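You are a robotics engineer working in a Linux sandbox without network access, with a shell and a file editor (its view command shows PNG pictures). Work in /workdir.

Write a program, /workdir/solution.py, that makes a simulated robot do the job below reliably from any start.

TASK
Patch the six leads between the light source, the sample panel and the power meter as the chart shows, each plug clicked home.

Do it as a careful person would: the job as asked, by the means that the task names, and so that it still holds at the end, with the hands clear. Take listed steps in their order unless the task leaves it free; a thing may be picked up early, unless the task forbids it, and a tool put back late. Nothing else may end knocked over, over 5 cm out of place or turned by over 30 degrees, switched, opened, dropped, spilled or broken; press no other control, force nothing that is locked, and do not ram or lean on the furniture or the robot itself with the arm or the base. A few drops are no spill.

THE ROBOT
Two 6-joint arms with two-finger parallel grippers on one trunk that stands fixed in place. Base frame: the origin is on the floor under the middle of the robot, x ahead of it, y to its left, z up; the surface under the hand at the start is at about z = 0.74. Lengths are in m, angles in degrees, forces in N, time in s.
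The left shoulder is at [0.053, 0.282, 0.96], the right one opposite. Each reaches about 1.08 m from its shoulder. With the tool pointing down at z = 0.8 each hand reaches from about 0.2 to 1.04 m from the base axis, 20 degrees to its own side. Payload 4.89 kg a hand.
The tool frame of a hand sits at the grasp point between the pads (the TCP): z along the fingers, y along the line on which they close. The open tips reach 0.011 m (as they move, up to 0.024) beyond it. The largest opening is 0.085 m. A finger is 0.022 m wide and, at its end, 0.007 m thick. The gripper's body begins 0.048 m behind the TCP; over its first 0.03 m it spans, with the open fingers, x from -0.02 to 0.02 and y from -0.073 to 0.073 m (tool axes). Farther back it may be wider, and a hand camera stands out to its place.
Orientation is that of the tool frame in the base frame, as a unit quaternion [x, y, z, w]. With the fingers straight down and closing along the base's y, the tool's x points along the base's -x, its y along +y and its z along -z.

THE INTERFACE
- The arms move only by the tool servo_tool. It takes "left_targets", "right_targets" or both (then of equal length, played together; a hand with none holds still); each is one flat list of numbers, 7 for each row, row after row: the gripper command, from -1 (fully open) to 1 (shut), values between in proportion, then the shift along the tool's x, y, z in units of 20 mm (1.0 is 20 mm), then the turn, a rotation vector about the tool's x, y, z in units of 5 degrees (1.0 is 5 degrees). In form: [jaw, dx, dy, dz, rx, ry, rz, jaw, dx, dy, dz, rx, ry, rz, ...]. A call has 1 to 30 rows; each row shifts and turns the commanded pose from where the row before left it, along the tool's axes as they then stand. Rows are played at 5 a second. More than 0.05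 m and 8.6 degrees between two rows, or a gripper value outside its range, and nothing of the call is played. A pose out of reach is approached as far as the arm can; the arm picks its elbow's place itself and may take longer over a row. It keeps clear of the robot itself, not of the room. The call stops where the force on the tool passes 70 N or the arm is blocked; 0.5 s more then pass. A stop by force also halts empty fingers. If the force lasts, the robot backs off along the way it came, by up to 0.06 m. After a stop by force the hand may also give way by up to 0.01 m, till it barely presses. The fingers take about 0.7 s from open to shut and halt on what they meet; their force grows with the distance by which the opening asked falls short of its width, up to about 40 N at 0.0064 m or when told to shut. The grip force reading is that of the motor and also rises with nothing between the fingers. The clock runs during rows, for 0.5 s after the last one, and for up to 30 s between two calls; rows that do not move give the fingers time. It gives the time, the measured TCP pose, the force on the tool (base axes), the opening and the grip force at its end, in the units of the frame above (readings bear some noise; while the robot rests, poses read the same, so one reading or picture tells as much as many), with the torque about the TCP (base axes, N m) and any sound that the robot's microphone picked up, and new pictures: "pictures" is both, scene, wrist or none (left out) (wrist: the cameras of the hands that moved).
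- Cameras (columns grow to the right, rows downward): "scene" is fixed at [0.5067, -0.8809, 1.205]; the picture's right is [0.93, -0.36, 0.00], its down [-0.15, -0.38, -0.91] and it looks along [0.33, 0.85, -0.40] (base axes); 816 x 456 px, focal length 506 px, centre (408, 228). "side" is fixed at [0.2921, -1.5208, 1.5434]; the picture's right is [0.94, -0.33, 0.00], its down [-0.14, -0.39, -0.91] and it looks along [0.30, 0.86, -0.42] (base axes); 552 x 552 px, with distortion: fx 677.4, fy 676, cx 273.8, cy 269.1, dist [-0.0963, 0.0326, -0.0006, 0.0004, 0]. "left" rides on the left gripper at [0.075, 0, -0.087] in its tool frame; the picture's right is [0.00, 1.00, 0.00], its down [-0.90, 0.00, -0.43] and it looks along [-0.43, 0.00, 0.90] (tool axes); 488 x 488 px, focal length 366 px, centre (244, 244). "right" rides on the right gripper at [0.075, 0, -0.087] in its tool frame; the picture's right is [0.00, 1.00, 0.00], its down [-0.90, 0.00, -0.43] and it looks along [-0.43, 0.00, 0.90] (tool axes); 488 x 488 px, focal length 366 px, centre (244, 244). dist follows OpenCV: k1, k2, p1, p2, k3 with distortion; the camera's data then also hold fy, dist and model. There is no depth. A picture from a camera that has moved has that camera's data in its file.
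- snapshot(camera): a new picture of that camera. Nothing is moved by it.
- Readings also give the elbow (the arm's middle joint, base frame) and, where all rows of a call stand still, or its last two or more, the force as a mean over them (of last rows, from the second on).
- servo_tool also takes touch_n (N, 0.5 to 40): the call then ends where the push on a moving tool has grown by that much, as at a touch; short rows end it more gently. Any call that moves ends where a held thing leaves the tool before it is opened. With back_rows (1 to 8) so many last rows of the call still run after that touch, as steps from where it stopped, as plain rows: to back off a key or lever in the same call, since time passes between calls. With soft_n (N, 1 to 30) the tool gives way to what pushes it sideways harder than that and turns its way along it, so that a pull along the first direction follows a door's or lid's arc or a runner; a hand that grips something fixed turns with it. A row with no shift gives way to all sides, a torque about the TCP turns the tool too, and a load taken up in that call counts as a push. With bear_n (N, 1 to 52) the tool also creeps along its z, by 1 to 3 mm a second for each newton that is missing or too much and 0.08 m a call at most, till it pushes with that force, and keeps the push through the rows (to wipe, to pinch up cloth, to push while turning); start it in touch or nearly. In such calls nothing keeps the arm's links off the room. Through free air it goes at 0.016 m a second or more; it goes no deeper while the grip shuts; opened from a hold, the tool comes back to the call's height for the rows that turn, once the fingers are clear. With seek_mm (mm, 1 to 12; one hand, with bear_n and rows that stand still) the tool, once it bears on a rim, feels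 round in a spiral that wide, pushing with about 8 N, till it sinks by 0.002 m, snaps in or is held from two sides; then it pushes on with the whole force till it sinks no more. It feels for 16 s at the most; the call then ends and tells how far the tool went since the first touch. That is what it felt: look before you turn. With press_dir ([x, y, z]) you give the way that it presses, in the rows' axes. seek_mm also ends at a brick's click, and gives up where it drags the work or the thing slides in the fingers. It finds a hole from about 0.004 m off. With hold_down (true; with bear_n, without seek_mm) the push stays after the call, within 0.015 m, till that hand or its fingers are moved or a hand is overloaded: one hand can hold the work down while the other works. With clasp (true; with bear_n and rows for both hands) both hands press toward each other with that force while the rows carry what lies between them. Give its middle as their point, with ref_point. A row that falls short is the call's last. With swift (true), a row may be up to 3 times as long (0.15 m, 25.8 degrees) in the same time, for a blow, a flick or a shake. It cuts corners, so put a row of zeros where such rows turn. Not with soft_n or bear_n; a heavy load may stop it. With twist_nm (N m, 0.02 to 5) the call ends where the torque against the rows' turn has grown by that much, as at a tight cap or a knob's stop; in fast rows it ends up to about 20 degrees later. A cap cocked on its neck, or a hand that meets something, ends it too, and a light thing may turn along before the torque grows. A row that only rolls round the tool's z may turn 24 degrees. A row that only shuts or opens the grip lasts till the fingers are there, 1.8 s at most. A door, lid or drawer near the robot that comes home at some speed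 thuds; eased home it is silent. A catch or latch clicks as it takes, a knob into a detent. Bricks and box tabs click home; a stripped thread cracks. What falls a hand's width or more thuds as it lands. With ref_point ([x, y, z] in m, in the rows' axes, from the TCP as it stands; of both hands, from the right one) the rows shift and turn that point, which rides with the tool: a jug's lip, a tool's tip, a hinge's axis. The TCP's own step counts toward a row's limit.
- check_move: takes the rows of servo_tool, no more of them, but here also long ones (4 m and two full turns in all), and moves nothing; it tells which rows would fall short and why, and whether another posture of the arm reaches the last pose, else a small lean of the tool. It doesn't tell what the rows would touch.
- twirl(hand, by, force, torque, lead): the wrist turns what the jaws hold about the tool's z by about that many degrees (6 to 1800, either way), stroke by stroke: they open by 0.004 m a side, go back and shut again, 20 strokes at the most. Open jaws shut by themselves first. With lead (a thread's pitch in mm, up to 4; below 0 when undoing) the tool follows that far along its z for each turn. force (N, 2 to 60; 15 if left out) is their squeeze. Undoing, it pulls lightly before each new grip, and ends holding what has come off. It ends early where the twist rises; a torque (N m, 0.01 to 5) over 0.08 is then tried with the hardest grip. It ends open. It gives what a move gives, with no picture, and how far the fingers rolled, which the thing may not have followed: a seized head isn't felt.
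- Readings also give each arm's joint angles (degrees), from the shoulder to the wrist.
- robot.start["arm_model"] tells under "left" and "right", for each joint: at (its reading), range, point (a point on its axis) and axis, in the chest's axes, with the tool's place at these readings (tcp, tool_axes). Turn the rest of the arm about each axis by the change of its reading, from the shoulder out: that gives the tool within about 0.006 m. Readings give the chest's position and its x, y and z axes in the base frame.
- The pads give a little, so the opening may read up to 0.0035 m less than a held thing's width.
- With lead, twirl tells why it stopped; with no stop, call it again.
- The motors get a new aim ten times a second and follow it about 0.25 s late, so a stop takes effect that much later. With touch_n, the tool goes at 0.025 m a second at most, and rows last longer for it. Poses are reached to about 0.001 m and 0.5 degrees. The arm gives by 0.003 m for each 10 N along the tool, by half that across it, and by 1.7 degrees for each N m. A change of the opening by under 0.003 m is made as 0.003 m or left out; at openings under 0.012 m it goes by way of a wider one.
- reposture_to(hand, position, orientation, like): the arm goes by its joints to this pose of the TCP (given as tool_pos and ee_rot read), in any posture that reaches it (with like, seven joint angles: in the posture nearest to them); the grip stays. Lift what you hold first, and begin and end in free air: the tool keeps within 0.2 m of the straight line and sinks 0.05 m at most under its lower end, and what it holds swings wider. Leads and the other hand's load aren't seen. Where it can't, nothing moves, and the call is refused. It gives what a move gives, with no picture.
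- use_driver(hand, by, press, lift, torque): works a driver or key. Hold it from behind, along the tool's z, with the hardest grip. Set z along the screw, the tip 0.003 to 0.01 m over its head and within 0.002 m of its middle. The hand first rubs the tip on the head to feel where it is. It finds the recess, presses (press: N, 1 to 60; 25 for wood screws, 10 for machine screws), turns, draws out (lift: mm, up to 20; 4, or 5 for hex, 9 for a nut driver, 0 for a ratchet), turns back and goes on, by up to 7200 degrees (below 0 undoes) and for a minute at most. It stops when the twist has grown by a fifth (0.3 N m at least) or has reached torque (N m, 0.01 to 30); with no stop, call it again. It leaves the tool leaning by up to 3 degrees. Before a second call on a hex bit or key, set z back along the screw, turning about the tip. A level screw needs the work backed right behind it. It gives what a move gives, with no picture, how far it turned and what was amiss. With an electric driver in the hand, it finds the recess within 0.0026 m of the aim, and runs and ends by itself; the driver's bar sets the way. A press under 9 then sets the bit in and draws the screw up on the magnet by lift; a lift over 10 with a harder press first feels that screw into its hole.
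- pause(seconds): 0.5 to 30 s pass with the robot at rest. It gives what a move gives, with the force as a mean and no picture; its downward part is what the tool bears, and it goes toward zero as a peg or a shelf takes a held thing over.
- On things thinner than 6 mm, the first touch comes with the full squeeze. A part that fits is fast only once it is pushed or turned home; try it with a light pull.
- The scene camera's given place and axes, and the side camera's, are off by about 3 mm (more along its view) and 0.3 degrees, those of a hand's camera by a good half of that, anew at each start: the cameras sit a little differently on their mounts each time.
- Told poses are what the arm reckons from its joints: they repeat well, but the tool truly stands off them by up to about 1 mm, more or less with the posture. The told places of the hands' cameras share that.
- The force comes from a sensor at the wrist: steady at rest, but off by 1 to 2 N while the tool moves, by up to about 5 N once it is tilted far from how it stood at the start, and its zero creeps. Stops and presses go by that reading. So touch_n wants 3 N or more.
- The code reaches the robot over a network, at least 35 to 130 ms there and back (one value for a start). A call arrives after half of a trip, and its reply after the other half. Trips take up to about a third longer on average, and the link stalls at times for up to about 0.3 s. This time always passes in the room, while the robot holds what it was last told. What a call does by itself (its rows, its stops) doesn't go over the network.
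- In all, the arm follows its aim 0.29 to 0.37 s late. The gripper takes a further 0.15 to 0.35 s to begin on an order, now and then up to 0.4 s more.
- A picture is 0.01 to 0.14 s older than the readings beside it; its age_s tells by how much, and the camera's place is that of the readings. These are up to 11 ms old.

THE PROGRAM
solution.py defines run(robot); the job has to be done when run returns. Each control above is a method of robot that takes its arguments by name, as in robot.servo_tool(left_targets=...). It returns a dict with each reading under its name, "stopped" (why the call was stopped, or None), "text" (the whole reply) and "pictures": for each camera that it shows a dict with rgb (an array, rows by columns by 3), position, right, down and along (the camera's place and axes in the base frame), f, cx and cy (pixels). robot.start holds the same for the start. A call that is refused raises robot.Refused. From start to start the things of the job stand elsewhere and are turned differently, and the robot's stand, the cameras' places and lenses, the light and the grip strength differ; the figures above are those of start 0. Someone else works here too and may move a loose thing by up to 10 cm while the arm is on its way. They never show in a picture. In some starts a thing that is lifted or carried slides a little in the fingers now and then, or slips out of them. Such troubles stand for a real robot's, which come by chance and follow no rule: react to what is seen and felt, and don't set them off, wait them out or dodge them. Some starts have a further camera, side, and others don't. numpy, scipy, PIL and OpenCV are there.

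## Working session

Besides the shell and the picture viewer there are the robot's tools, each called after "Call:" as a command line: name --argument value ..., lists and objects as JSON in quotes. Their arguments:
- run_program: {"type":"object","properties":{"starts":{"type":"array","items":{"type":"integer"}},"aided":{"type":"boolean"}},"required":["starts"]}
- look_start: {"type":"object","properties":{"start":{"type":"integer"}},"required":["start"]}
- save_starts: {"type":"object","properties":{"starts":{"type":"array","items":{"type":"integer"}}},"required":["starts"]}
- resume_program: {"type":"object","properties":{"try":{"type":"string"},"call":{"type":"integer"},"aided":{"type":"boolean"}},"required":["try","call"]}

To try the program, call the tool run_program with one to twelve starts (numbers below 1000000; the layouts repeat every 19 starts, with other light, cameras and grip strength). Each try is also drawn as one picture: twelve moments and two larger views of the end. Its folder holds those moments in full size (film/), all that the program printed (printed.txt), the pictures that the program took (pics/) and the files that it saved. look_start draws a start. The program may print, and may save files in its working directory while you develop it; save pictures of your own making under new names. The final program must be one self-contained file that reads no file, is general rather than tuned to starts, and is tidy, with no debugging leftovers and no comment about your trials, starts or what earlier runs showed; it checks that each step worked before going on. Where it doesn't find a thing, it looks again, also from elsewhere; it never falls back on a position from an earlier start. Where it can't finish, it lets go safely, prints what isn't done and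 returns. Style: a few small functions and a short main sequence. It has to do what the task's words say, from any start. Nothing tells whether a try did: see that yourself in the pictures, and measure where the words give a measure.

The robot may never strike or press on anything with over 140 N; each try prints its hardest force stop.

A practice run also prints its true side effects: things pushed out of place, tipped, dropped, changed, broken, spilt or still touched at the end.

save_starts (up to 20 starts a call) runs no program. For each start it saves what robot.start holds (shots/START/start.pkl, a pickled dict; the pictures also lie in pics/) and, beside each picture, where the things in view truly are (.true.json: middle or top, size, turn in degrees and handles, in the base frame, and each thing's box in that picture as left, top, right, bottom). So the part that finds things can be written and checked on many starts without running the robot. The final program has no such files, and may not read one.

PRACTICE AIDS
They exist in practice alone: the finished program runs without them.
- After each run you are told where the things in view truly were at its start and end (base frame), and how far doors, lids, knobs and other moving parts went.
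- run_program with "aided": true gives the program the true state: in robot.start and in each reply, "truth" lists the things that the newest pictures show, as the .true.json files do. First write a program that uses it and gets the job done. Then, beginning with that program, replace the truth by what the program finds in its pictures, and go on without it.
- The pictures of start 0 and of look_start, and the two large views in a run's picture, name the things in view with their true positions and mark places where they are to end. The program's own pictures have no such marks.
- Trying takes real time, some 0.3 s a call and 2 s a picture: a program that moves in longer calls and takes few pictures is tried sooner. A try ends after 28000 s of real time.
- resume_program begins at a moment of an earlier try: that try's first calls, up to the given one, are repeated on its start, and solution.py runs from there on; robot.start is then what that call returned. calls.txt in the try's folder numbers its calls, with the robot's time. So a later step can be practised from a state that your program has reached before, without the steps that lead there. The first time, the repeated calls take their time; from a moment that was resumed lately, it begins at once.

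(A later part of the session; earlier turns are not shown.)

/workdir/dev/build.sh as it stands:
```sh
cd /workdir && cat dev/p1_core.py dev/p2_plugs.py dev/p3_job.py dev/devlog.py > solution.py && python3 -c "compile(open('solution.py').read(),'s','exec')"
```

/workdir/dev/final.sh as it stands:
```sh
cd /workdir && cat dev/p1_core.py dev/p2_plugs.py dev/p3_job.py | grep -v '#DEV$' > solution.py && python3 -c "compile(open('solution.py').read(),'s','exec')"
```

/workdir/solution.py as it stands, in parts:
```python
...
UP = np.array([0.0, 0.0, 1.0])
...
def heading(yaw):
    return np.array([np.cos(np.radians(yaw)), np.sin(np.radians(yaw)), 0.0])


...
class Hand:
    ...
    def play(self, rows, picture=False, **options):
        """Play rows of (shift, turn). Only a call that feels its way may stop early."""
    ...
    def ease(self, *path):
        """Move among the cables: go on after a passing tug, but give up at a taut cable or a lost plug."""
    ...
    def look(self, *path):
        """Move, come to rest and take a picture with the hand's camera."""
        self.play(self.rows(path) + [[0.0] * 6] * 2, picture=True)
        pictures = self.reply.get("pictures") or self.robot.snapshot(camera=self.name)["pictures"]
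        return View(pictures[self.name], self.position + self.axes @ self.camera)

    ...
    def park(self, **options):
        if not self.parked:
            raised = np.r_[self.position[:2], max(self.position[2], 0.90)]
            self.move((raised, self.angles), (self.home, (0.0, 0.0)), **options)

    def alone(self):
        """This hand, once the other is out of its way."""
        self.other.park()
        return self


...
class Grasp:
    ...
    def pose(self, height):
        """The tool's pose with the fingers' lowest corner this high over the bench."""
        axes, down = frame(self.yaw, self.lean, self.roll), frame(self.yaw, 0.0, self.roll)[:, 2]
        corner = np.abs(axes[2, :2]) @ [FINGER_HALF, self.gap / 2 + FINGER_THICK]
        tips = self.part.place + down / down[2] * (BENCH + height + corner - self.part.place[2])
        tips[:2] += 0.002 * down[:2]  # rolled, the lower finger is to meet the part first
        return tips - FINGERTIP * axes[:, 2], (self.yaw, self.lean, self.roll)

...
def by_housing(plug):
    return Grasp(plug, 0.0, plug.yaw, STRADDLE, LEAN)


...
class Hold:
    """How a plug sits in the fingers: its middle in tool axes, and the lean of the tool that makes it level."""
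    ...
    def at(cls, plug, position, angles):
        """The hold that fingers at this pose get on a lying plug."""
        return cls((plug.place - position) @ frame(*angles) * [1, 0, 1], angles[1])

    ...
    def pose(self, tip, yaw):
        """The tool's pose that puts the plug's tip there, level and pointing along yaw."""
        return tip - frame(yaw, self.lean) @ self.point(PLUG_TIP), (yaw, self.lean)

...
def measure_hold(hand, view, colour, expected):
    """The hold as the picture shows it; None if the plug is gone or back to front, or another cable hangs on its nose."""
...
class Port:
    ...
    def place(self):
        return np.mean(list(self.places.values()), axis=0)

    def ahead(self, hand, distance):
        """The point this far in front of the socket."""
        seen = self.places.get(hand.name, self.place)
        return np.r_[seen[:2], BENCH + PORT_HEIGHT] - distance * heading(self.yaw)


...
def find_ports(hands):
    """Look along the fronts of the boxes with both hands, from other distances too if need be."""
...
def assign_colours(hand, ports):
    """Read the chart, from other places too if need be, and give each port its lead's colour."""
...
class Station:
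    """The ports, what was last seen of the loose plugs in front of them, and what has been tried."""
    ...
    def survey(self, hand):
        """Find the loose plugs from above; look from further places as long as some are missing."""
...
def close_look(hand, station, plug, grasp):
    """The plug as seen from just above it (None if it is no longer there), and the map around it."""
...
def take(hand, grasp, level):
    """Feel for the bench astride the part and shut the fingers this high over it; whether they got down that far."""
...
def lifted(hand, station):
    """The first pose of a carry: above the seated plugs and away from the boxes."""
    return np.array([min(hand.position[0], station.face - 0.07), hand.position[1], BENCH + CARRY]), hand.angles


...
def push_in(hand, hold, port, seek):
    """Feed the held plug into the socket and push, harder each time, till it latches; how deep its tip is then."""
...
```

Call:
run_program --starts '[131,132,133,134,135,136,137,233,236,239,242,244]'

```text
start 131: the program ran to its end; ended at 714 s after 262 calls; force stops 0; side effects: none; picture: runs/025_start131/film.png
truly, at the start (base frame, m): yellow test lead middle [0.679, 0.129, 0.742]; yellow test plug middle [0.679, -0.072, 0.745], turned -176.0 degrees; yellow test plug middle [0.707, -0.005, 0.745], turned -176.0 degrees; orange test lead middle [0.847, -0.418, 0.742]; orange test plug middle [0.839, -0.228, 0.745], turned 12.0 degrees; orange test plug middle [0.884, -0.285, 0.745], turned 12.0 degrees; purple test lead middle [0.762, 0.036, 0.745]; purple test plug middle [0.845, -0.136, 0.745], turned -150.0 degrees; purple test plug middle [0.84, -0.064, 0.745], turned -150.0 degrees; green test lead middle [0.718, -0.523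, 0.742]; green test plug middle [0.775, -0.332, 0.745], turned -21.0 degrees; green test plug middle [0.781, -0.404, 0.745], turned -21.0 degrees; red test lead middle [0.802, 0.088, 0.742]; red test plug middle [0.736, -0.1, 0.745], turned 165.0 degrees; red test plug middle [0.784, -0.046, 0.745], turned 165.0 degrees; blue test lead middle [0.685, -0.459, 0.743]
truly, at the end (base frame, m): yellow test lead middle [0.738, 0.024, 0.756]; yellow test plug middle [0.886, -0.128, 0.786], turned -90.0 degrees; yellow test plug middle [0.886, 0.156, 0.786], turned -90.0 degrees; orange test lead middle [0.755, -0.036, 0.757]; orange test plug middle [0.886, 0.112, 0.786], turned -90.0 degrees; orange test plug middle [0.886, -0.04, 0.786], turned -90.0 degrees; purple test lead middle [0.75, -0.046, 0.754]; purple test plug middle [0.886, -0.216, 0.786], turned -90.0 degrees; purple test plug middle [0.886, 0.068, 0.786], turned -90.0 degrees; green test lead middle [0.748, -0.267, 0.757]; green test plug middle [0.886, -0.084, 0.786], turned -90.0 degrees; green test plug middle [0.886, -0.412, 0.786], turned -90.0 degrees; red test lead middle [0.777, -0.244, 0.761]; red test plug middle [0.886, -0.456, 0.786], turned -90.0 degrees; red test plug middle [0.886, -0.172, 0.786], turned -90.0 degrees; blue test lead middle [0.725, -0.324, 0.753]
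All six leads are patched.

start 132: the program ran to its end; ended at 831 s after 301 calls; force stops 0; side effects: none; picture: runs/025_start132/film.png
truly, at the start (base frame, m): yellow test lead middle [0.661, 0.264, 0.742]; yellow test plug middle [0.679, 0.063, 0.745], turned -171.0 degrees; yellow test plug middle [0.7, 0.133, 0.745], turned -171.0 degrees; orange test lead middle [0.811, -0.394, 0.742]; orange test plug middle [0.825, -0.198, 0.745], turned -8.0 degrees; orange test plug middle [0.847, -0.266, 0.745], turned -8.0 degrees; purple test lead middle [0.83, 0.263, 0.742]; purple test plug middle [0.84, 0.066, 0.745], turned -173.0 degrees; purple test plug middle [0.864, 0.135, 0.745], turned -173.0 degrees; green test lead middle [0.77, -0.354, 0.742]; green test plug middle [0.744, -0.155, 0.745], turned 5.0 degrees; green test plug middle [0.781, -0.222, 0.745], turned -6.0 degrees; red test lead middle [0.75, 0.166, 0.742]; red test plug middle [0.733, -0.032, 0.745], turned -171.0 degrees; red test plug middle [0.754, 0.037, 0.745], turned -171.0 degrees; blue test lead middle [0.678, -0.408, 0.742]
truly, at the end (base frame, m): yellow test lead middle [0.739, 0.072, 0.753]; yellow test plug middle [0.886, -0.078, 0.786], turned -90.0 degrees; yellow test plug middle [0.886, 0.205, 0.786], turned -90.0 degrees; orange test lead middle [0.791, -0.009, 0.757]; orange test plug middle [0.885, 0.161, 0.786], turned -90.0 degrees; orange test plug middle [0.885, 0.01, 0.786], turned -90.0 degrees; purple test lead middle [0.76, 0.021, 0.752]; purple test plug middle [0.885, -0.166, 0.786], turned -90.0 degrees; purple test plug middle [0.886, 0.117, 0.786], turned -90.0 degrees; green test lead middle [0.801, -0.222, 0.758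]; green test plug middle [0.885, -0.362, 0.786], turned -90.0 degrees; green test plug middle [0.885, -0.034, 0.786], turned -90.0 degrees; red test lead middle [0.78, -0.199, 0.76]; red test plug middle [0.885, -0.406, 0.786], turned -90.0 degrees; red test plug middle [0.886, -0.122, 0.786], turned -90.0 degrees; blue test lead middle [0.751, -0.336, 0.755]
All six leads are patched.

start 133: the program ran to its end; ended at 926 s after 345 calls; force stops 0; side effects: none; picture: runs/025_start133/film.png
truly, at the start (base frame, m): yellow test lead middle [0.669, 0.237, 0.742]; yellow test plug middle [0.682, 0.036, 0.745], turned -172.0 degrees; yellow test plug middle [0.705, 0.105, 0.745], turned -172.0 degrees; orange test lead middle [0.804, -0.302, 0.743]; orange test plug middle [0.814, -0.108, 0.745], turned -8.0 degrees; orange test plug middle [0.837, -0.177, 0.745], turned -8.0 degrees; purple test lead middle [0.878, 0.256, 0.742]; purple test plug middle [0.831, 0.064, 0.745], turned 170.0 degrees; purple test plug middle [0.874, 0.123, 0.745], turned 170.0 degrees; green test lead middle [0.789, -0.448, 0.742]; green test plug middle [0.751, -0.252, 0.745], turned 7.0 degrees; green test plug middle [0.791, -0.313, 0.745], turned 7.0 degrees; red test lead middle [0.76, 0.072, 0.742]; red test plug middle [0.69, -0.115, 0.745], turned 164.0 degrees; red test plug middle [0.739, -0.061, 0.745], turned 164.0 degrees; blue test lead middle [0.672, -0.422, 0.742]
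truly, at the end (base frame, m): yellow test lead middle [0.739, 0.078, 0.755]; yellow test plug middle [0.886, -0.078, 0.786], turned -90.0 degrees; yellow test plug middle [0.886, 0.206, 0.786], turned -90.0 degrees; orange test lead middle [0.759, 0.012, 0.757]; orange test plug middle [0.886, 0.162, 0.786], turned -90.0 degrees; orange test plug middle [0.886, 0.01, 0.786], turned -90.0 degrees; purple test lead middle [0.847, 0.061, 0.78]; purple test plug middle [0.885, -0.166, 0.786], turned -91.0 degrees; purple test plug middle [0.886, 0.117, 0.786], turned -90.0 degrees; green test lead middle [0.792, -0.211, 0.762]; green test plug middle [0.886, -0.034, 0.786], turned -90.0 degrees; green test plug middle [0.885, -0.362, 0.786], turned -90.0 degrees; red test lead middle [0.753, -0.222, 0.753]; red test plug middle [0.885, -0.406, 0.786], turned -90.0 degrees; red test plug middle [0.886, -0.122, 0.786], turned -90.0 degrees; blue test lead middle [0.806, -0.281, 0.768]
All six leads are patched.

start 134: the program ran to its end; ended at 705 s after 266 calls; force stops 0; side effects: none; picture: runs/025_start134/film.png
truly, at the start (base frame, m): yellow test lead middle [0.677, 0.296, 0.742]; yellow test plug middle [0.627, 0.096, 0.745], turned 172.0 degrees; yellow test plug middle [0.672, 0.165, 0.745], turned 173.0 degrees; orange test lead middle [0.705, -0.241, 0.744]; orange test plug middle [0.781, -0.069, 0.745], turned -28.0 degrees; orange test plug middle [0.779, -0.141, 0.745], turned -28.0 degrees; purple test lead middle [0.796, 0.255, 0.742]; purple test plug middle [0.782, 0.058, 0.745], turned 180.0 degrees; purple test plug middle [0.814, 0.123, 0.745], turned 180.0 degrees; green test lead middle [0.729, -0.324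, 0.742]; green test plug middle [0.672, -0.133, 0.745], turned 12.0 degrees; green test plug middle [0.717, -0.19, 0.745], turned 12.0 degrees; red test lead middle [0.69, 0.232, 0.743]; red test plug middle [0.702, 0.039, 0.745], turned -171.0 degrees; red test plug middle [0.726, 0.095, 0.745], turned -172.0 degrees; blue test lead middle [0.69, -0.427, 0.742]
truly, at the end (base frame, m): yellow test lead middle [0.762, 0.025, 0.767]; yellow test plug middle [0.836, -0.028, 0.786], turned -90.0 degrees; yellow test plug middle [0.836, 0.255, 0.786], turned -90.0 degrees; orange test lead middle [0.756, 0.038, 0.766]; orange test plug middle [0.835, 0.211, 0.786], turned -88.0 degrees; orange test plug middle [0.836, 0.06, 0.786], turned -90.0 degrees; purple test lead middle [0.703, 0.063, 0.753]; purple test plug middle [0.835, -0.116, 0.786], turned -90.0 degrees; purple test plug middle [0.835, 0.167, 0.786], turned -88.0 degrees; green test lead middle [0.717, -0.169, 0.757]; green test plug middle [0.836, 0.016, 0.786], turned -90.0 degrees; green test plug middle [0.835, -0.312, 0.786], turned -90.0 degrees; red test lead middle [0.763, -0.125, 0.768]; red test plug middle [0.835, -0.356, 0.786], turned -90.0 degrees; red test plug middle [0.835, -0.072, 0.786], turned -90.0 degrees; blue test lead middle [0.694, -0.278, 0.752]
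All six leads are patched.

start 135: the program ran to its end; ended at 768 s after 279 calls; force stops 0; side effects: none; picture: runs/025_start135/film.png
truly, at the start (base frame, m): yellow test lead middle [0.661, 0.162, 0.742]; yellow test plug middle [0.623, -0.035, 0.745], turned 173.0 degrees; yellow test plug middle [0.663, 0.025, 0.745], turned 173.0 degrees; orange test lead middle [0.774, -0.401, 0.742]; orange test plug middle [0.821, -0.212, 0.745], turned -35.0 degrees; orange test plug middle [0.811, -0.283, 0.745], turned -35.0 degrees; purple test lead middle [0.77, 0.08, 0.742]; purple test plug middle [0.732, -0.114, 0.745], turned 174.0 degrees; purple test plug middle [0.771, -0.053, 0.745], turned 174.0 degrees; green test lead middle [0.667, -0.464, 0.742]; green test plug middle [0.711, -0.27, 0.745], turned -17.0 degrees; green test plug middle [0.723, -0.341, 0.745], turned -17.0 degrees; red test lead middle [0.732, 0.24, 0.742]; red test plug middle [0.718, 0.041, 0.745], turned -180.0 degrees; red test plug middle [0.75, 0.106, 0.745], turned -180.0 degrees; blue test lead middle [0.629, -0.382, 0.742]
truly, at the end (base frame, m): yellow test lead middle [0.689, 0.081, 0.754]; yellow test plug middle [0.836, -0.078, 0.786], turned -90.0 degrees; yellow test plug middle [0.836, 0.205, 0.786], turned -90.0 degrees; orange test lead middle [0.72, 0.01, 0.751]; orange test plug middle [0.835, 0.161, 0.786], turned -90.0 degrees; orange test plug middle [0.836, 0.009, 0.786], turned -90.0 degrees; purple test lead middle [0.789, -0.011, 0.762]; purple test plug middle [0.836, -0.166, 0.786], turned -90.0 degrees; purple test plug middle [0.836, 0.117, 0.786], turned -90.0 degrees; green test lead middle [0.7, -0.22, 0.755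]; green test plug middle [0.836, -0.034, 0.786], turned -90.0 degrees; green test plug middle [0.835, -0.362, 0.786], turned -90.0 degrees; red test lead middle [0.691, -0.247, 0.756]; red test plug middle [0.835, -0.407, 0.786], turned -90.0 degrees; red test plug middle [0.836, -0.122, 0.786], turned -90.0 degrees; blue test lead middle [0.681, -0.304, 0.754]
All six leads are patched.

start 136: the program ran to its end; ended at 1204 s after 461 calls; force stops 2, the hardest at 93 N; side effects: none; picture: runs/025_start136/film.png
truly, at the start (base frame, m): yellow test lead middle [0.565, 0.093, 0.662]; yellow test plug middle [0.627, -0.044, 0.745], turned -159.0 degrees; yellow test plug middle [0.627, 0.031, 0.746], turned -137.0 degrees; orange test lead middle [0.763, -0.52, 0.742]; orange test plug middle [0.794, -0.325, 0.745], turned -13.0 degrees; orange test plug middle [0.81, -0.396, 0.745], turned -13.0 degrees; purple test lead middle [0.769, 0.085, 0.742]; purple test plug middle [0.772, -0.112, 0.745], turned -165.0 degrees; purple test plug middle [0.786, -0.041, 0.745], turned -165.0 degrees; green test lead middle [0.699, -0.424, 0.742]; green test plug middle [0.712, -0.225, 0.745], turned -19.0 degrees; green test plug middle [0.721, -0.297, 0.745], turned -19.0 degrees; red test lead middle [0.724, 0.116, 0.742]; red test plug middle [0.703, -0.082, 0.745], turned 178.0 degrees; red test plug middle [0.737, -0.019, 0.745], turned 178.0 degrees; blue test lead middle [0.607, -0.465, 0.741]
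truly, at the end (base frame, m): yellow test lead middle [0.715, -0.023, 0.753]; yellow test plug middle [0.835, -0.128, 0.786], turned -90.0 degrees; yellow test plug middle [0.836, 0.155, 0.786], turned -90.0 degrees; orange test lead middle [0.744, -0.019, 0.787]; orange test plug middle [0.835, -0.041, 0.786], turned -89.0 degrees; orange test plug middle [0.833, 0.11, 0.786], turned -87.0 degrees; purple test lead middle [0.747, -0.103, 0.757]; purple test plug middle [0.835, -0.217, 0.786], turned -88.0 degrees; purple test plug middle [0.836, 0.068, 0.786], turned -89.0 degrees; green test lead middle [0.722, -0.274, 0.754]; green test plug middle [0.835, -0.084, 0.786], turned -89.0 degrees; green test plug middle [0.835, -0.412, 0.786], turned -90.0 degrees; red test lead middle [0.749, -0.245, 0.761]; red test plug middle [0.835, -0.172, 0.786], turned -91.0 degrees; red test plug middle [0.835, -0.456, 0.786], turned -90.0 degrees; blue test lead middle [0.696, -0.374, 0.755]
Freeing the right hand: the cable is taut or the plug is lost
Freeing the right hand: stopped in row 10 (right hand): the force on the tool passed its limit at 89 N (the readings are from after the stop); the commanded pose is now the measured one
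Freeing the right hand: stopped in row 6 (right hand): the force on the tool passed its limit at 93 N (the readings are from after the stop); the commanded pose is now the measured one
Freeing the right hand: the cable is taut or the plug is lost
All six leads are patched.

start 137: the program ran to its end; ended at 1185 s after 448 calls; force stops 0; side effects: none; picture: runs/025_start137/film.png
truly, at the start (base frame, m): yellow test lead middle [0.688, 0.266, 0.742]; yellow test plug middle [0.67, 0.065, 0.745], turned 179.0 degrees; yellow test plug middle [0.703, 0.13, 0.745], turned 179.0 degrees; orange test lead middle [0.834, -0.287, 0.745]; orange test plug middle [0.85, -0.093, 0.745], turned -7.0 degrees; orange test plug middle [0.874, -0.162, 0.745], turned -7.0 degrees; purple test lead middle [0.84, 0.155, 0.742]; purple test plug middle [0.793, -0.028, 0.745], turned 155.0 degrees; purple test plug middle [0.85, 0.018, 0.745], turned 155.0 degrees; green test lead middle [0.861, -0.446, 0.742]; green test plug middle [0.83, -0.249, 0.745], turned 5.0 degrees; green test plug middle [0.867, -0.311, 0.745], turned 5.0 degrees; red test lead middle [0.746, 0.259, 0.742]; red test plug middle [0.744, 0.059, 0.745], turned -177.0 degrees; red test plug middle [0.772, 0.126, 0.745], turned -177.0 degrees; blue test lead middle [0.628, -0.36, 0.702]
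truly, at the end (base frame, m): yellow test lead middle [0.738, 0.08, 0.755]; yellow test plug middle [0.886, -0.078, 0.786], turned -90.0 degrees; yellow test plug middle [0.886, 0.206, 0.786], turned -90.0 degrees; orange test lead middle [0.745, 0.136, 0.756]; orange test plug middle [0.885, 0.011, 0.786], turned -91.0 degrees; orange test plug middle [0.886, 0.162, 0.786], turned -90.0 degrees; purple test lead middle [0.782, 0.037, 0.752]; purple test plug middle [0.886, -0.166, 0.786], turned -90.0 degrees; purple test plug middle [0.886, 0.118, 0.786], turned -90.0 degrees; green test lead middle [0.749, -0.213, 0.756]; green test plug middle [0.886, -0.034, 0.786], turned -90.0 degrees; green test plug middle [0.886, -0.362, 0.786], turned -90.0 degrees; red test lead middle [0.738, -0.25, 0.757]; red test plug middle [0.886, -0.406, 0.786], turned -90.0 degrees; red test plug middle [0.886, -0.122, 0.786], turned -90.0 degrees; blue test lead middle [0.734, -0.313, 0.756]
All six leads are patched.

start 233: the program ran to its end; ended at 858 s after 318 calls; force stops 0; side effects: none; picture: runs/025_start233/film.png
truly, at the start (base frame, m): yellow test lead middle [0.669, 0.296, 0.743]; yellow test plug middle [0.646, 0.096, 0.745], turned 177.0 degrees; yellow test plug middle [0.682, 0.159, 0.745], turned 176.0 degrees; orange test lead middle [0.705, -0.352, 0.743]; orange test plug middle [0.796, -0.178, 0.745], turned -31.0 degrees; orange test plug middle [0.791, -0.249, 0.745], turned -32.0 degrees; purple test lead middle [0.767, 0.179, 0.742]; purple test plug middle [0.742, -0.017, 0.745], turned -177.0 degrees; purple test plug middle [0.771, 0.049, 0.745], turned -177.0 degrees; green test lead middle [0.741, -0.226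, 0.744]; green test plug middle [0.645, -0.057, 0.745], turned 26.0 degrees; green test plug middle [0.702, -0.102, 0.745], turned 26.0 degrees; red test lead middle [0.699, 0.214, 0.742]; red test plug middle [0.708, 0.015, 0.745], turned -173.0 degrees; red test plug middle [0.733, 0.084, 0.745], turned -173.0 degrees; blue test lead middle [0.619, -0.381, 0.742]
truly, at the end (base frame, m): yellow test lead middle [0.689, 0.128, 0.756]; yellow test plug middle [0.836, -0.029, 0.786], turned -90.0 degrees; yellow test plug middle [0.836, 0.256, 0.786], turned -90.0 degrees; orange test lead middle [0.755, 0.034, 0.759]; orange test plug middle [0.835, 0.059, 0.786], turned 91.0 degrees; orange test plug middle [0.836, 0.211, 0.786], turned -90.0 degrees; purple test lead middle [0.743, 0.093, 0.753]; purple test plug middle [0.835, -0.116, 0.786], turned -91.0 degrees; purple test plug middle [0.836, 0.167, 0.786], turned -90.0 degrees; green test lead middle [0.749, -0.194, 0.759]; green test plug middle [0.835, -0.312, 0.786], turned -90.0 degrees; green test plug middle [0.835, 0.016, 0.786], turned -90.0 degrees; red test lead middle [0.746, -0.137, 0.765]; red test plug middle [0.835, -0.356, 0.786], turned -90.0 degrees; red test plug middle [0.836, -0.072, 0.786], turned -90.0 degrees; blue test lead middle [0.742, -0.275, 0.754]
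All six leads are patched.

start 236: the program ran to its end; ended at 845 s after 315 calls; force stops 0; side effects: none; picture: runs/025_start236/film.png
truly, at the start (base frame, m): yellow test lead middle [0.565, 0.04, 0.662]; yellow test plug middle [0.627, -0.098, 0.745], turned -160.0 degrees; yellow test plug middle [0.627, -0.022, 0.746], turned -137.0 degrees; orange test lead middle [0.794, -0.344, 0.742]; orange test plug middle [0.763, -0.158, 0.745], turned 20.0 degrees; orange test plug middle [0.815, -0.208, 0.745], turned 20.0 degrees; purple test lead middle [0.717, 0.11, 0.742]; purple test plug middle [0.795, -0.072, 0.745], turned -153.0 degrees; purple test plug middle [0.794, 0.001, 0.745], turned -153.0 degrees; green test lead middle [0.697, -0.392, 0.742]; green test plug middle [0.71, -0.197, 0.745], turned -25.0 degrees; green test plug middle [0.711, -0.269, 0.745], turned -25.0 degrees; red test lead middle [0.65, 0.191, 0.742]; red test plug middle [0.735, 0.01, 0.745], turned -151.0 degrees; red test plug middle [0.731, 0.083, 0.745], turned -151.0 degrees; blue test lead middle [0.648, -0.43, 0.742]
truly, at the end (base frame, m): yellow test lead middle [0.701, 0.036, 0.754]; yellow test plug middle [0.835, -0.079, 0.786], turned -88.0 degrees; yellow test plug middle [0.836, 0.205, 0.786], turned -90.0 degrees; orange test lead middle [0.747, 0.01, 0.755]; orange test plug middle [0.836, 0.01, 0.786], turned -90.0 degrees; orange test plug middle [0.836, 0.161, 0.786], turned -90.0 degrees; purple test lead middle [0.699, 0.004, 0.754]; purple test plug middle [0.835, -0.166, 0.786], turned -90.0 degrees; purple test plug middle [0.836, 0.117, 0.786], turned -90.0 degrees; green test lead middle [0.7, -0.218, 0.756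]; green test plug middle [0.835, -0.034, 0.786], turned -90.0 degrees; green test plug middle [0.835, -0.362, 0.786], turned -90.0 degrees; red test lead middle [0.706, -0.215, 0.757]; red test plug middle [0.835, -0.407, 0.785], turned -90.0 degrees; red test plug middle [0.835, -0.122, 0.786], turned -90.0 degrees; blue test lead middle [0.695, -0.288, 0.761]
All six leads are patched.

start 239: the program ran to its end; ended at 1123 s after 418 calls; force stops 0; side effects: none; picture: runs/025_start239/film.png
truly, at the start (base frame, m): yellow test lead middle [0.665, 0.138, 0.742]; yellow test plug middle [0.669, -0.064, 0.745], turned -175.0 degrees; yellow test plug middle [0.695, 0.004, 0.745], turned -175.0 degrees; orange test lead middle [0.785, -0.372, 0.742]; orange test plug middle [0.845, -0.185, 0.745], turned -24.0 degrees; orange test plug middle [0.85, -0.255, 0.745], turned -23.0 degrees; purple test lead middle [0.847, 0.092, 0.743]; purple test plug middle [0.818, -0.096, 0.745], turned 167.0 degrees; purple test plug middle [0.864, -0.04, 0.745], turned 167.0 degrees; green test lead middle [0.773, -0.415, 0.743]; green test plug middle [0.761, -0.214, 0.745], turned -2.0 degrees; green test plug middle [0.79, -0.284, 0.745], turned -7.0 degrees; red test lead middle [0.79, 0.006, 0.742]; red test plug middle [0.683, -0.162, 0.745], turned 151.0 degrees; red test plug middle [0.742, -0.12, 0.745], turned 151.0 degrees; blue test lead middle [0.712, -0.477, 0.742]
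truly, at the end (base frame, m): yellow test lead middle [0.837, -0.13, 0.769]; yellow test plug middle [0.885, -0.179, 0.786], turned -89.0 degrees; yellow test plug middle [0.885, 0.105, 0.786], turned -88.0 degrees; orange test lead middle [0.82, -0.124, 0.772]; orange test plug middle [0.885, 0.061, 0.786], turned -88.0 degrees; orange test plug middle [0.885, -0.091, 0.786], turned -88.0 degrees; purple test lead middle [0.792, -0.155, 0.759]; purple test plug middle [0.885, -0.266, 0.786], turned -91.0 degrees; purple test plug middle [0.886, 0.018, 0.786], turned -90.0 degrees; green test lead middle [0.821, -0.295, 0.77]; green test plug middle [0.885, -0.462, 0.786], turned -90.0 degrees; green test plug middle [0.886, -0.135, 0.786], turned -90.0 degrees; red test lead middle [0.745, -0.363, 0.756]; red test plug middle [0.885, -0.506, 0.786], turned -90.0 degrees; red test plug middle [0.885, -0.222, 0.786], turned -90.0 degrees; blue test lead middle [0.743, -0.426, 0.753]
All six leads are patched.

start 242: the program ran to its end; ended at 882 s after 327 calls; force stops 0; side effects: none; picture: runs/025_start242/film.png
truly, at the start (base frame, m): yellow test lead middle [0.786, 0.049, 0.743]; yellow test plug middle [0.702, -0.121, 0.745], turned 145.0 degrees; yellow test plug middle [0.765, -0.085, 0.745], turned 145.0 degrees; orange test lead middle [0.815, -0.407, 0.742]; orange test plug middle [0.774, -0.214, 0.745], turned 8.0 degrees; orange test plug middle [0.814, -0.274, 0.745], turned 8.0 degrees; purple test lead middle [0.783, 0.259, 0.742]; purple test plug middle [0.772, 0.062, 0.745], turned -179.0 degrees; purple test plug middle [0.803, 0.127, 0.745], turned -179.0 degrees; green test lead middle [0.671, -0.431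, 0.742]; green test plug middle [0.709, -0.241, 0.745], turned -4.0 degrees; green test plug middle [0.723, -0.302, 0.745], turned -16.0 degrees; red test lead middle [0.676, 0.17, 0.742]; red test plug middle [0.67, -0.03, 0.745], turned -177.0 degrees; red test plug middle [0.699, 0.037, 0.745], turned -177.0 degrees; blue test lead middle [0.637, -0.382, 0.742]
truly, at the end (base frame, m): yellow test lead middle [0.752, 0.035, 0.766]; yellow test plug middle [0.836, 0.205, 0.786], turned -89.0 degrees; yellow test plug middle [0.836, -0.078, 0.786], turned -90.0 degrees; orange test lead middle [0.763, -0.012, 0.755]; orange test plug middle [0.836, 0.161, 0.786], turned -89.0 degrees; orange test plug middle [0.836, 0.009, 0.786], turned -90.0 degrees; purple test lead middle [0.725, -0.019, 0.752]; purple test plug middle [0.835, -0.165, 0.786], turned -92.0 degrees; purple test plug middle [0.836, 0.117, 0.786], turned -89.0 degrees; green test lead middle [0.726, -0.195, 0.757]; green test plug middle [0.835, -0.035, 0.786], turned -88.0 degrees; green test plug middle [0.835, -0.362, 0.786], turned -91.0 degrees; red test lead middle [0.771, -0.186, 0.77]; red test plug middle [0.835, -0.122, 0.786], turned -91.0 degrees; red test plug middle [0.835, -0.406, 0.786], turned -91.0 degrees; blue test lead middle [0.748, -0.15, 0.765]
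All six leads are patched.

start 244: the program ran to its end; ended at 904 s after 352 calls; force stops 0; side effects: none; picture: runs/025_start244/film.png
truly, at the start (base frame, m): yellow test lead middle [0.624, 0.166, 0.686]; yellow test plug middle [0.686, 0.007, 0.745], turned -162.0 degrees; yellow test plug middle [0.69, 0.079, 0.746], turned -144.0 degrees; orange test lead middle [0.84, -0.332, 0.742]; orange test plug middle [0.783, -0.151, 0.745], turned 27.0 degrees; orange test plug middle [0.841, -0.194, 0.745], turned 27.0 degrees; purple test lead middle [0.786, 0.183, 0.743]; purple test plug middle [0.828, -0.011, 0.745], turned -167.0 degrees; purple test plug middle [0.841, 0.065, 0.745], turned -170.0 degrees; green test lead middle [0.703, -0.432, 0.742]; green test plug middle [0.77, -0.244, 0.745], turned -24.0 degrees; green test plug middle [0.773, -0.317, 0.745], turned -24.0 degrees; red test lead middle [0.786, 0.151, 0.743]; red test plug middle [0.743, -0.045, 0.745], turned 173.0 degrees; red test plug middle [0.786, 0.017, 0.745], turned 168.0 degrees; blue test lead middle [0.615, -0.353, 0.662]
truly, at the end (base frame, m): yellow test lead middle [0.739, 0.028, 0.754]; yellow test plug middle [0.885, -0.128, 0.786], turned -90.0 degrees; yellow test plug middle [0.886, 0.155, 0.786], turned -90.0 degrees; orange test lead middle [0.778, -0.052, 0.762]; orange test plug middle [0.886, 0.111, 0.786], turned -90.0 degrees; orange test plug middle [0.886, -0.04, 0.786], turned -90.0 degrees; purple test lead middle [0.748, -0.067, 0.752]; purple test plug middle [0.885, -0.216, 0.786], turned -91.0 degrees; purple test plug middle [0.885, 0.067, 0.786], turned -88.0 degrees; green test lead middle [0.75, -0.264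, 0.754]; green test plug middle [0.886, -0.084, 0.786], turned -90.0 degrees; green test plug middle [0.885, -0.412, 0.786], turned -90.0 degrees; red test lead middle [0.773, -0.239, 0.763]; red test plug middle [0.885, -0.455, 0.786], turned -92.0 degrees; red test plug middle [0.885, -0.171, 0.786], turned -92.0 degrees; blue test lead middle [0.728, -0.343, 0.754]
All six leads are patched.
```

```bash
cd /workdir; python3 - <<'E'
import cv2,glob,numpy as np
r='/workdir/runs/025_start136'
fs=sorted(glob.glob(r+'/pics/*.png'),key=lambda f:int(f.split('/')[-1].split('_')[0]))
print(len(fs), [f.split('/')[-1] for f in fs[-5:]])
a=cv2.imread(fs[-4])[::-1,::-1]; b=cv2.imread(fs[-3])[::-1,::-1]
c=cv2.resize(a[230:352,150:340],None,fx=4,fy=4,interpolation=cv2.INTER_CUBIC)
cv2.imwrite('/workdir/dev/a.png',np.hstack([a,c]))
E
```

```text
94 ['504_right.png', '512_left.png', '514_right.png', '515_right.png', '516_right.png']
```

View /workdir/dev/a.png

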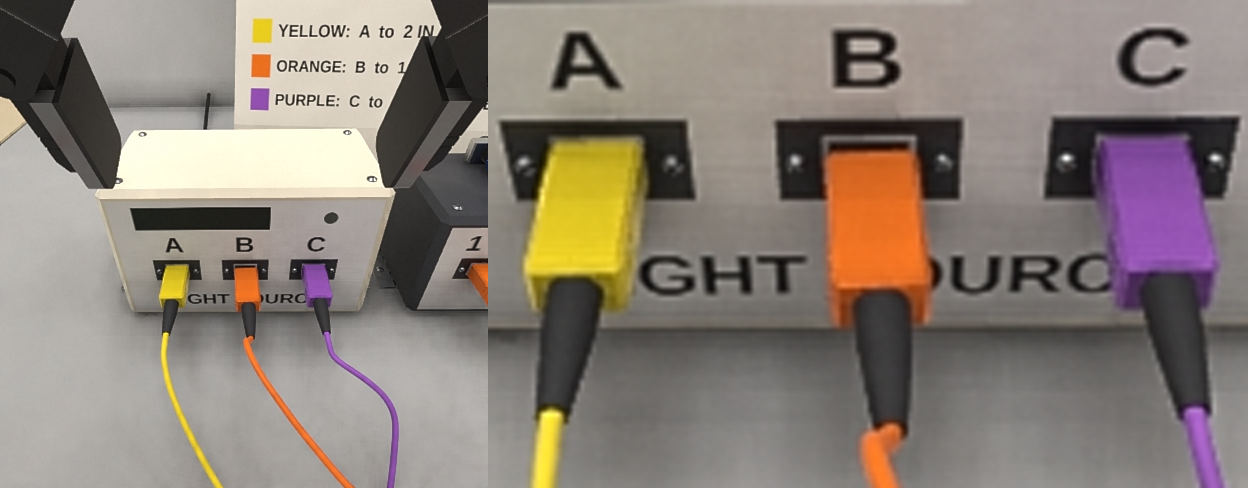

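```bash
cd /workdir; cat > dev/dbg_pull.py <<'E'


def run(robot):
    hands = left, right = [Hand(robot, "left"), Hand(robot, "right")]
    hands[1].other, hands[0].other = hands
    ports = find_ports(hands)
    assign_colours(right, ports)
    station = Station(ports)
    station.survey(left.alone())
    plug = min((p for p in station.plugs if p.colour == "yellow"), key=lambda p: -p.place[1])
    plug, bench = close_look(left, station, plug, by_housing(plug))
    take(left, by_housing(plug), 0.0035)
    hold, port, hand = Hold.at(plug, left.position, left.angles), ports[0], left
    waiting = port.ahead(hand, 0.03) + 0.02 * UP
    hand.ease(lifted(hand, station), hold.pose(waiting - 0.025 * heading(port.yaw) + 0.02 * UP, port.yaw), hold.pose(waiting, port.yaw))
    hold = measure_hold(hand, hand.look(), port.colour, hold)
    push_in(hand, hold, port, 4)

    def show(tag):
        r = hand.reply
        t = [x for x in r.get("truth", []) if "yellow test plug" in str(x.get("name"))]
        px = [np.round(x["middle"], 4).tolist() for x in t if x["middle"][2] > 0.77]
        print(tag, round(hand.position[0] * 1000, 1), round(hand.force[0], 1), px, r.get("heard"), str(r["stopped"])[:20])

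    def step(d):
        hand.play([[*(d * heading(0.0) @ hand.axes / 0.02), 0, 0, 0]] + [[0.0] * 6], picture=True)
        show(f"{d*1000:+.1f}")
    for _ in range(9):
        step(-0.001)
    for _ in range(12):
        step(0.001)
    hand.park()
E
sh dev/build.sh; cat dev/dbg_pull.py >> solution.py; head -c 500 runs/023_start79/truth.jsonl
```

```text
[2, [{"name": "yellow test lead", "centre": [0.565, 0.093, 0.662], "corners": [[0.617, -0.017, 0.745], [0.617, -0.017, 0.745], [0.567, 0.147, 0.555], [0.532, 0.117, 0.582]], "top_z": 0.746}, {"name": "yellow test plug", "centre": [0.627, -0.044, 0.745], "size": [0.014, 0.011, 0.062], "yaw": -159.0, "tilt": 90, "foot_top_z": [0.74, 0.751]}, {"name": "yellow test plug", "centre": [0.627, 0.031, 0.746], "size": [0.014, 0.011, 0.062], "yaw": -137.0, "tilt": 90, "foot_top_z": [0.74, 0.751]}, {"name":
```

Call:
run_program --starts '[0,2]' --aided true

```text
start 0: the program crashed; ended at 59 s after 24 calls; force stops 0; side effects: wl yellow b is still touched; picture: runs/026_start0/film.png
truly, at the start (base frame, m): yellow test lead middle [0.669, 0.237, 0.742]; yellow test plug middle [0.682, 0.036, 0.745], turned -172.0 degrees; yellow test plug middle [0.705, 0.105, 0.745], turned -172.0 degrees; orange test lead middle [0.804, -0.302, 0.743]; orange test plug middle [0.814, -0.108, 0.745], turned -8.0 degrees; orange test plug middle [0.837, -0.177, 0.745], turned -8.0 degrees; purple test lead middle [0.878, 0.256, 0.742]; purple test plug middle [0.831, 0.064, 0.745], turned 170.0 degrees; purple test plug middle [0.874, 0.123, 0.745], turned 170.0 degrees; green test lead middle [0.789, -0.448, 0.742]; green test plug middle [0.751, -0.252, 0.745], turned 7.0 degrees; green test plug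 middle [0.791, -0.313, 0.745], turned 7.0 degrees; red test lead middle [0.76, 0.072, 0.742]; red test plug middle [0.69, -0.115, 0.745], turned 164.0 degrees; red test plug middle [0.739, -0.061, 0.745], turned 164.0 degrees; blue test lead middle [0.672, -0.422, 0.742]
truly, at the end (base frame, m): yellow test lead middle [0.709, 0.243, 0.748]; yellow test plug middle [0.682, 0.036, 0.745], turned -172.0 degrees; yellow test plug middle [0.886, 0.206, 0.785], turned -90.0 degrees; orange test lead middle [0.804, -0.302, 0.743]; orange test plug middle [0.814, -0.108, 0.745], turned -8.0 degrees; orange test plug middle [0.837, -0.177, 0.745], turned -8.0 degrees; purple test lead middle [0.878, 0.256, 0.742]; purple test plug middle [0.831, 0.064, 0.745], turned 170.0 degrees; purple test plug middle [0.874, 0.123, 0.745], turned 170.0 degrees; green test lead middle [0.789, -0.448, 0.742]; green test plug middle [0.751, -0.252, 0.745], turned 7.0 degrees; green test plug middle [0.791, -0.313, 0.745], turned 7.0 degrees; red test lead middle [0.76, 0.072, 0.742]; red test plug middle [0.69, -0.115, 0.745], turned 164.0 degrees; red test plug middle [0.739, -0.061, 0.745], turned 164.0 degrees; blue test lead middle [0.672, -0.422, 0.742]
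Traceback (most recent call last):
  File "solution.py", line 1193, in run
    step(-0.001)
    ~~~~^^^^^^^^
  File "solution.py", line 1191, in step
    show(f"{d*1000:+.1f}")
    ~~~~^^^^^^^^^^^^^^^^^^
  File "solution.py", line 1186, in show
    px = [np.round(x["middle"], 4).tolist() for x in t if x["middle"][2] > 0.77]
                                                          ~^^^^^^^^^^
KeyError: 'middle'

start 2: the program crashed; ended at 62 s after 24 calls; force stops 0; side effects: wl yellow b is still touched; picture: runs/026_start2/film.png
truly, at the start (base frame, m): yellow test lead middle [0.661, 0.162, 0.742]; yellow test plug middle [0.623, -0.035, 0.745], turned 173.0 degrees; yellow test plug middle [0.663, 0.025, 0.745], turned 173.0 degrees; orange test lead middle [0.774, -0.401, 0.742]; orange test plug middle [0.821, -0.212, 0.745], turned -35.0 degrees; orange test plug middle [0.811, -0.283, 0.745], turned -35.0 degrees; purple test lead middle [0.77, 0.08, 0.742]; purple test plug middle [0.732, -0.114, 0.745], turned 174.0 degrees; purple test plug middle [0.771, -0.053, 0.745], turned 174.0 degrees; green test lead middle [0.667, -0.464, 0.742]; green test plug middle [0.711, -0.27, 0.745], turned -17.0 degrees; green test plug middle [0.723, -0.341, 0.745], turned -17.0 degrees; red test lead middle [0.732, 0.24, 0.742]; red test plug middle [0.718, 0.041, 0.745], turned -180.0 degrees; red test plug middle [0.75, 0.106, 0.745], turned -180.0 degrees; blue test lead middle [0.629, -0.382, 0.742]
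truly, at the end (base frame, m): yellow test lead middle [0.645, 0.191, 0.748]; yellow test plug middle [0.623, -0.035, 0.745], turned 173.0 degrees; yellow test plug middle [0.836, 0.205, 0.786], turned -90.0 degrees; orange test lead middle [0.774, -0.401, 0.742]; orange test plug middle [0.821, -0.212, 0.745], turned -35.0 degrees; orange test plug middle [0.811, -0.283, 0.745], turned -35.0 degrees; purple test lead middle [0.77, 0.08, 0.742]; purple test plug middle [0.732, -0.114, 0.745], turned 174.0 degrees; purple test plug middle [0.771, -0.053, 0.745], turned 174.0 degrees; green test lead middle [0.667, -0.464, 0.742]; green test plug middle [0.711, -0.27, 0.745], turned -17.0 degrees; green test plug middle [0.723, -0.341, 0.745], turned -17.0 degrees; red test lead middle [0.732, 0.24, 0.742]; red test plug middle [0.718, 0.041, 0.745], turned -180.0 degrees; red test plug middle [0.75, 0.106, 0.745], turned -180.0 degrees; blue test lead middle [0.629, -0.382, 0.742]
Traceback (most recent call last):
  File "solution.py", line 1193, in run
    step(-0.001)
    ~~~~^^^^^^^^
  File "solution.py", line 1191, in step
    show(f"{d*1000:+.1f}")
    ~~~~^^^^^^^^^^^^^^^^^^
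  File "solution.py", line 1186, in show
    px = [np.round(x["middle"], 4).tolist() for x in t if x["middle"][2] > 0.77]
                                                          ~^^^^^^^^^^
KeyError: 'middle'
```

```bash
cd /workdir; sed -i 's/x\["middle"\]/x["centre"]/g; s/for _ in range(9):/for _ in range(11):/; s/for _ in range(12):/for _ in range(13):/; s/    hand.park()/    let_go(hand, station)/' dev/dbg_pull.py; sh dev/build.sh; cat dev/dbg_pull.py >> solution.py
```

```text
(no output)
```

Call:
run_program --starts '[136]' --aided true

```text
start 136: the program ran to its end; ended at 99 s after 50 calls; force stops 0; side effects: none; picture: runs/027_start136/film.png
truly, at the start (base frame, m): yellow test lead middle [0.565, 0.093, 0.662]; yellow test plug middle [0.627, -0.044, 0.745], turned -159.0 degrees; yellow test plug middle [0.627, 0.031, 0.746], turned -137.0 degrees; orange test lead middle [0.763, -0.52, 0.742]; orange test plug middle [0.794, -0.325, 0.745], turned -13.0 degrees; orange test plug middle [0.81, -0.396, 0.745], turned -13.0 degrees; purple test lead middle [0.769, 0.085, 0.742]; purple test plug middle [0.772, -0.112, 0.745], turned -165.0 degrees; purple test plug middle [0.786, -0.041, 0.745], turned -165.0 degrees; green test lead middle [0.699, -0.424, 0.742]; green test plug middle [0.712, -0.225, 0.745], turned -19.0 degrees; green test plug middle [0.721, -0.297, 0.745], turned -19.0 degrees; red test lead middle [0.724, 0.116, 0.742]; red test plug middle [0.703, -0.082, 0.745], turned 178.0 degrees; red test plug middle [0.737, -0.019, 0.745], turned 178.0 degrees; blue test lead middle [0.607, -0.465, 0.741]
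truly, at the end (base frame, m): yellow test lead middle [0.628, 0.144, 0.727]; yellow test plug middle [0.622, -0.047, 0.745], turned -139.0 degrees; yellow test plug middle [0.836, 0.155, 0.786], turned -90.0 degrees; orange test lead middle [0.763, -0.52, 0.742]; orange test plug middle [0.794, -0.325, 0.745], turned -13.0 degrees; orange test plug middle [0.81, -0.396, 0.745], turned -13.0 degrees; purple test lead middle [0.769, 0.085, 0.742]; purple test plug middle [0.772, -0.112, 0.745], turned -165.0 degrees; purple test plug middle [0.786, -0.041, 0.745], turned -165.0 degrees; green test lead middle [0.699, -0.424, 0.742]; green test plug middle [0.712, -0.225, 0.745], turned -19.0 degrees; green test plug middle [0.721, -0.297, 0.745], turned -19.0 degrees; red test lead middle [0.724, 0.116, 0.742]; red test plug middle [0.703, -0.082, 0.745], turned 178.0 degrees; red test plug middle [0.737, -0.019, 0.745], turned 178.0 degrees; blue test lead middle [0.607, -0.465, 0.741]
-1.0 830.6 -4.1 [[0.836, 0.155, 0.786]] None None
-1.0 830.5 -0.8 [[0.836, 0.155, 0.786]] None None
-1.0 830.5 2.3 [[0.836, 0.155, 0.786]] None None
-1.0 830.4 5.5 [[0.836, 0.155, 0.785]] None None
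-1.0 830.3 9.4 [[0.835, 0.155, 0.785]] None None
-1.0 828.7 8.3 [[0.834, 0.155, 0.785]] None None
-1.0 828.6 9.8 [[0.834, 0.155, 0.785]] None None
-1.0 827.4 8.7 [[0.832, 0.155, 0.785]] None None
-1.0 824.7 4.6 [[0.83, 0.155, 0.785]] None None
-1.0 823.9 3.5 [[0.829, 0.155, 0.785]] None None
-1.0 821.4 1.9 [[0.826, 0.155, 0.785]] pop None
+1.0 821.4 -2.0 [[0.826, 0.155, 0.786]] None None
+1.0 822.2 -3.7 [[0.827, 0.155, 0.786]] None None
+1.0 822.7 -4.7 [[0.827, 0.155, 0.786]] None None
+1.0 823.6 -4.2 [[0.828, 0.155, 0.786]] None None
+1.0 824.2 -5.1 [[0.829, 0.155, 0.786]] None None
+1.0 824.9 -7.1 [[0.83, 0.155, 0.786]] None None
+1.0 825.3 -8.3 [[0.83, 0.155, 0.786]] None None
+1.0 825.8 -10.0 [[0.831, 0.155, 0.786]] None None
+1.0 826.3 -11.1 [[0.831, 0.155, 0.786]] None None
+1.0 828.3 -9.8 [[0.833, 0.155, 0.786]] None None
+1.0 829.1 -10.6 [[0.834, 0.155, 0.786]] None None
+1.0 830.2 -9.6 [[0.835, 0.155, 0.786]] snap None
+1.0 831.0 -10.7 [[0.836, 0.155, 0.786]] None None
```

```bash
cd /workdir; sh dev/final.sh; cat dev/off.py; cat dev/pics.py; sed -n 1,30p dev/t23.py; grep -n -A13 "^A " runs/022_start60/log.txt | head -16 | cut -c1-150; grep "^fingers" runs/022_start60/log.txt
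```

```text
import sys, glob, pickle, json, time, os, re
sys.path.insert(0,'/workdir/dev')
from pic import load
from pics import pics
os.chdir('/tmp'); exec(open('/workdir/solution.py').read()); os.chdir('/workdir')
def LOGV(*a): print(*a)
class Rb: start=pickle.load(open('/workdir/shots/0/start.pkl','rb'))
def nums(s): return np.array([float(x) for x in s.replace(',',' ').split()])
def state(line):
    h=Hand(Rb,'left' if line.split()[2]=='l' else 'right')
    h.position=nums(re.search(r'p=\[(.*?)\]',line)[1]); h.axes=frame(*nums(re.search(r'a=\[(.*?)\]',line)[1])); return h
def shifts(run):
    L=[l for l in open(f'/workdir/runs/{run}/log.txt') if l.startswith('fingers')]
    S={n:nums(re.findall(r'\[(.*?)\]',l)[-1])/1000 for n,l in zip(('left','right'),L)}
    if int(run[:3])<14:
        P=pics(run)
        for n,k in (('left',2),('right',5)):
            h=state(P[k][1]); p=load(P[k][0]); S[n]=(np.array(p['position'])+S[n]@np.array([p[q] for q in ('right','down','along')])-h.position)@h.axes
    return S
def views(run):
    S=shifts(run)
    for f,l,nx in pics(run):
        h=state(l); yield f,h,View(load(f),h.position+h.axes@S[h.name]),nx
"""pics.py run... -> list of (file, logline, following lines)"""
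import re,glob,os
def pics(run):
    L=open(f'/workdir/runs/{run}/log.txt').read().split('\n')
    files=sorted((f for f in glob.glob(f'/workdir/runs/{run}/pics/*.png') if not os.path.basename(f).startswith('000') and 'scene' not in f and 'side' not in f),key=lambda f:int(os.path.basename(f).split('_')[0]))
    idx=[i for i,l in enumerate(L) if l.startswith('  #') and ' PIC' in l]
    assert len(idx)==len(files),(run,len(idx),len(files))
    return [(f,L[i],L[i+1:i+12]) for f,i in zip(files,idx)]
__name__='x'; exec(open('/workdir/dev/t14.py').read())
def LOGV(*a): pass
hands=[Hand(Rb,'left'),Hand(Rb,'right')]; hands[1].other,hands[0].other=hands
def station_at(run,n=0,filled=()):
    S=Station(ports_of(run))
    for p in S.ports: p.filled=p.name.replace(' ','') in filled
    P=pics(run); V=[v for f,h,v,nx in views(run)]
    last=next(k for k,(f,l,nx) in enumerate(P) if nx[0].startswith('survey') and int(l.split()[0][1:])>=n); first=last
    while P[first-1][2][0].startswith('  #') and abs(state(P[first-1][1]).position[2]-1.11)<0.01: first-=1
    S.maps=[S.map_around(v,np.array([S.face,S.middle]),np.array([.36,.55])) for v in V[first:last+1]]
    S.plugs=[p for c in HUES for p in S.loose_plugs(S.maps[0],c)[:len(S.open_ports(c))]]
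    return S
if len(sys.argv)>1:
  for run in sys.argv[1:]:
    S=station_at(run); out=[]
    while S.plugs:
        j=choose(S,hands)
        if not j: out.append('NONE'); break
        h,p,port,g=j; out.append(f"{p.colour[0]}{port.name.replace(' ','')}{h.name[0]}"+('' if not g.along else f'({g.along*1000:.0f}/{g.roll:.0f})')+('' if serves(h,port) else '*'))
        S.plugs=[q for q in S.plugs if q is not p]; port.filled=True
    print(run,' '.join(out))
11:A 0.4 {'left': array([0.8539, 0.156 , 0.7858])}
12- B 0.4 {'left': array([0.8543, 0.112 , 0.7858])}
13- C 0.4 {'left': array([0.8546, 0.068 , 0.7858])}
14- 1 IN -0.1 {'left': array([ 0.8546, -0.04  ,  0.7855]), 'right': array([ 0.8542, -0.0405,  0.7852])}
15- 1 OUT -0.1 {'left': array([ 0.8547, -0.0839,  0.7856]), 'right': array([ 0.8542, -0.0845,  0.7851])}
16- 2 IN -0.1 {'left': array([ 0.8549, -0.1279,  0.7856]), 'right': array([ 0.8542, -0.1285,  0.7851])}
17- 2 OUT -0.1 {'left': array([ 0.855 , -0.1719,  0.7857]), 'right': array([ 0.8542, -0.1725,  0.7849])}
18- 3 IN -0.1 {'right': array([ 0.854 , -0.2166,  0.7849])}
19- 3 OUT -0.1 {'right': array([ 0.854 , -0.2606,  0.7849])}
20- X -0.3 {'right': array([ 0.8543, -0.3685,  0.785 ])}
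21- Y -0.3 {'right': array([ 0.8541, -0.4125,  0.785 ])}
22- Z -0.3 {'right': array([ 0.8538, -0.4565,  0.785 ])}
23-
24-  #9 t=20.3 r n=6 p=[ 0.725  -0.1203  1.0001] a=[ 0.1 64.9  0.2] f=[ 1.4 -0.6  0.5] g=85.2  PIC  
fingers [295.6 295.6] 126.3 375.4 [ 75.1655  -2.9686 -88.7442]
fingers [292.2 292.8] 115.7 374.4 [ 71.6278  -0.7854 -85.3271]
```

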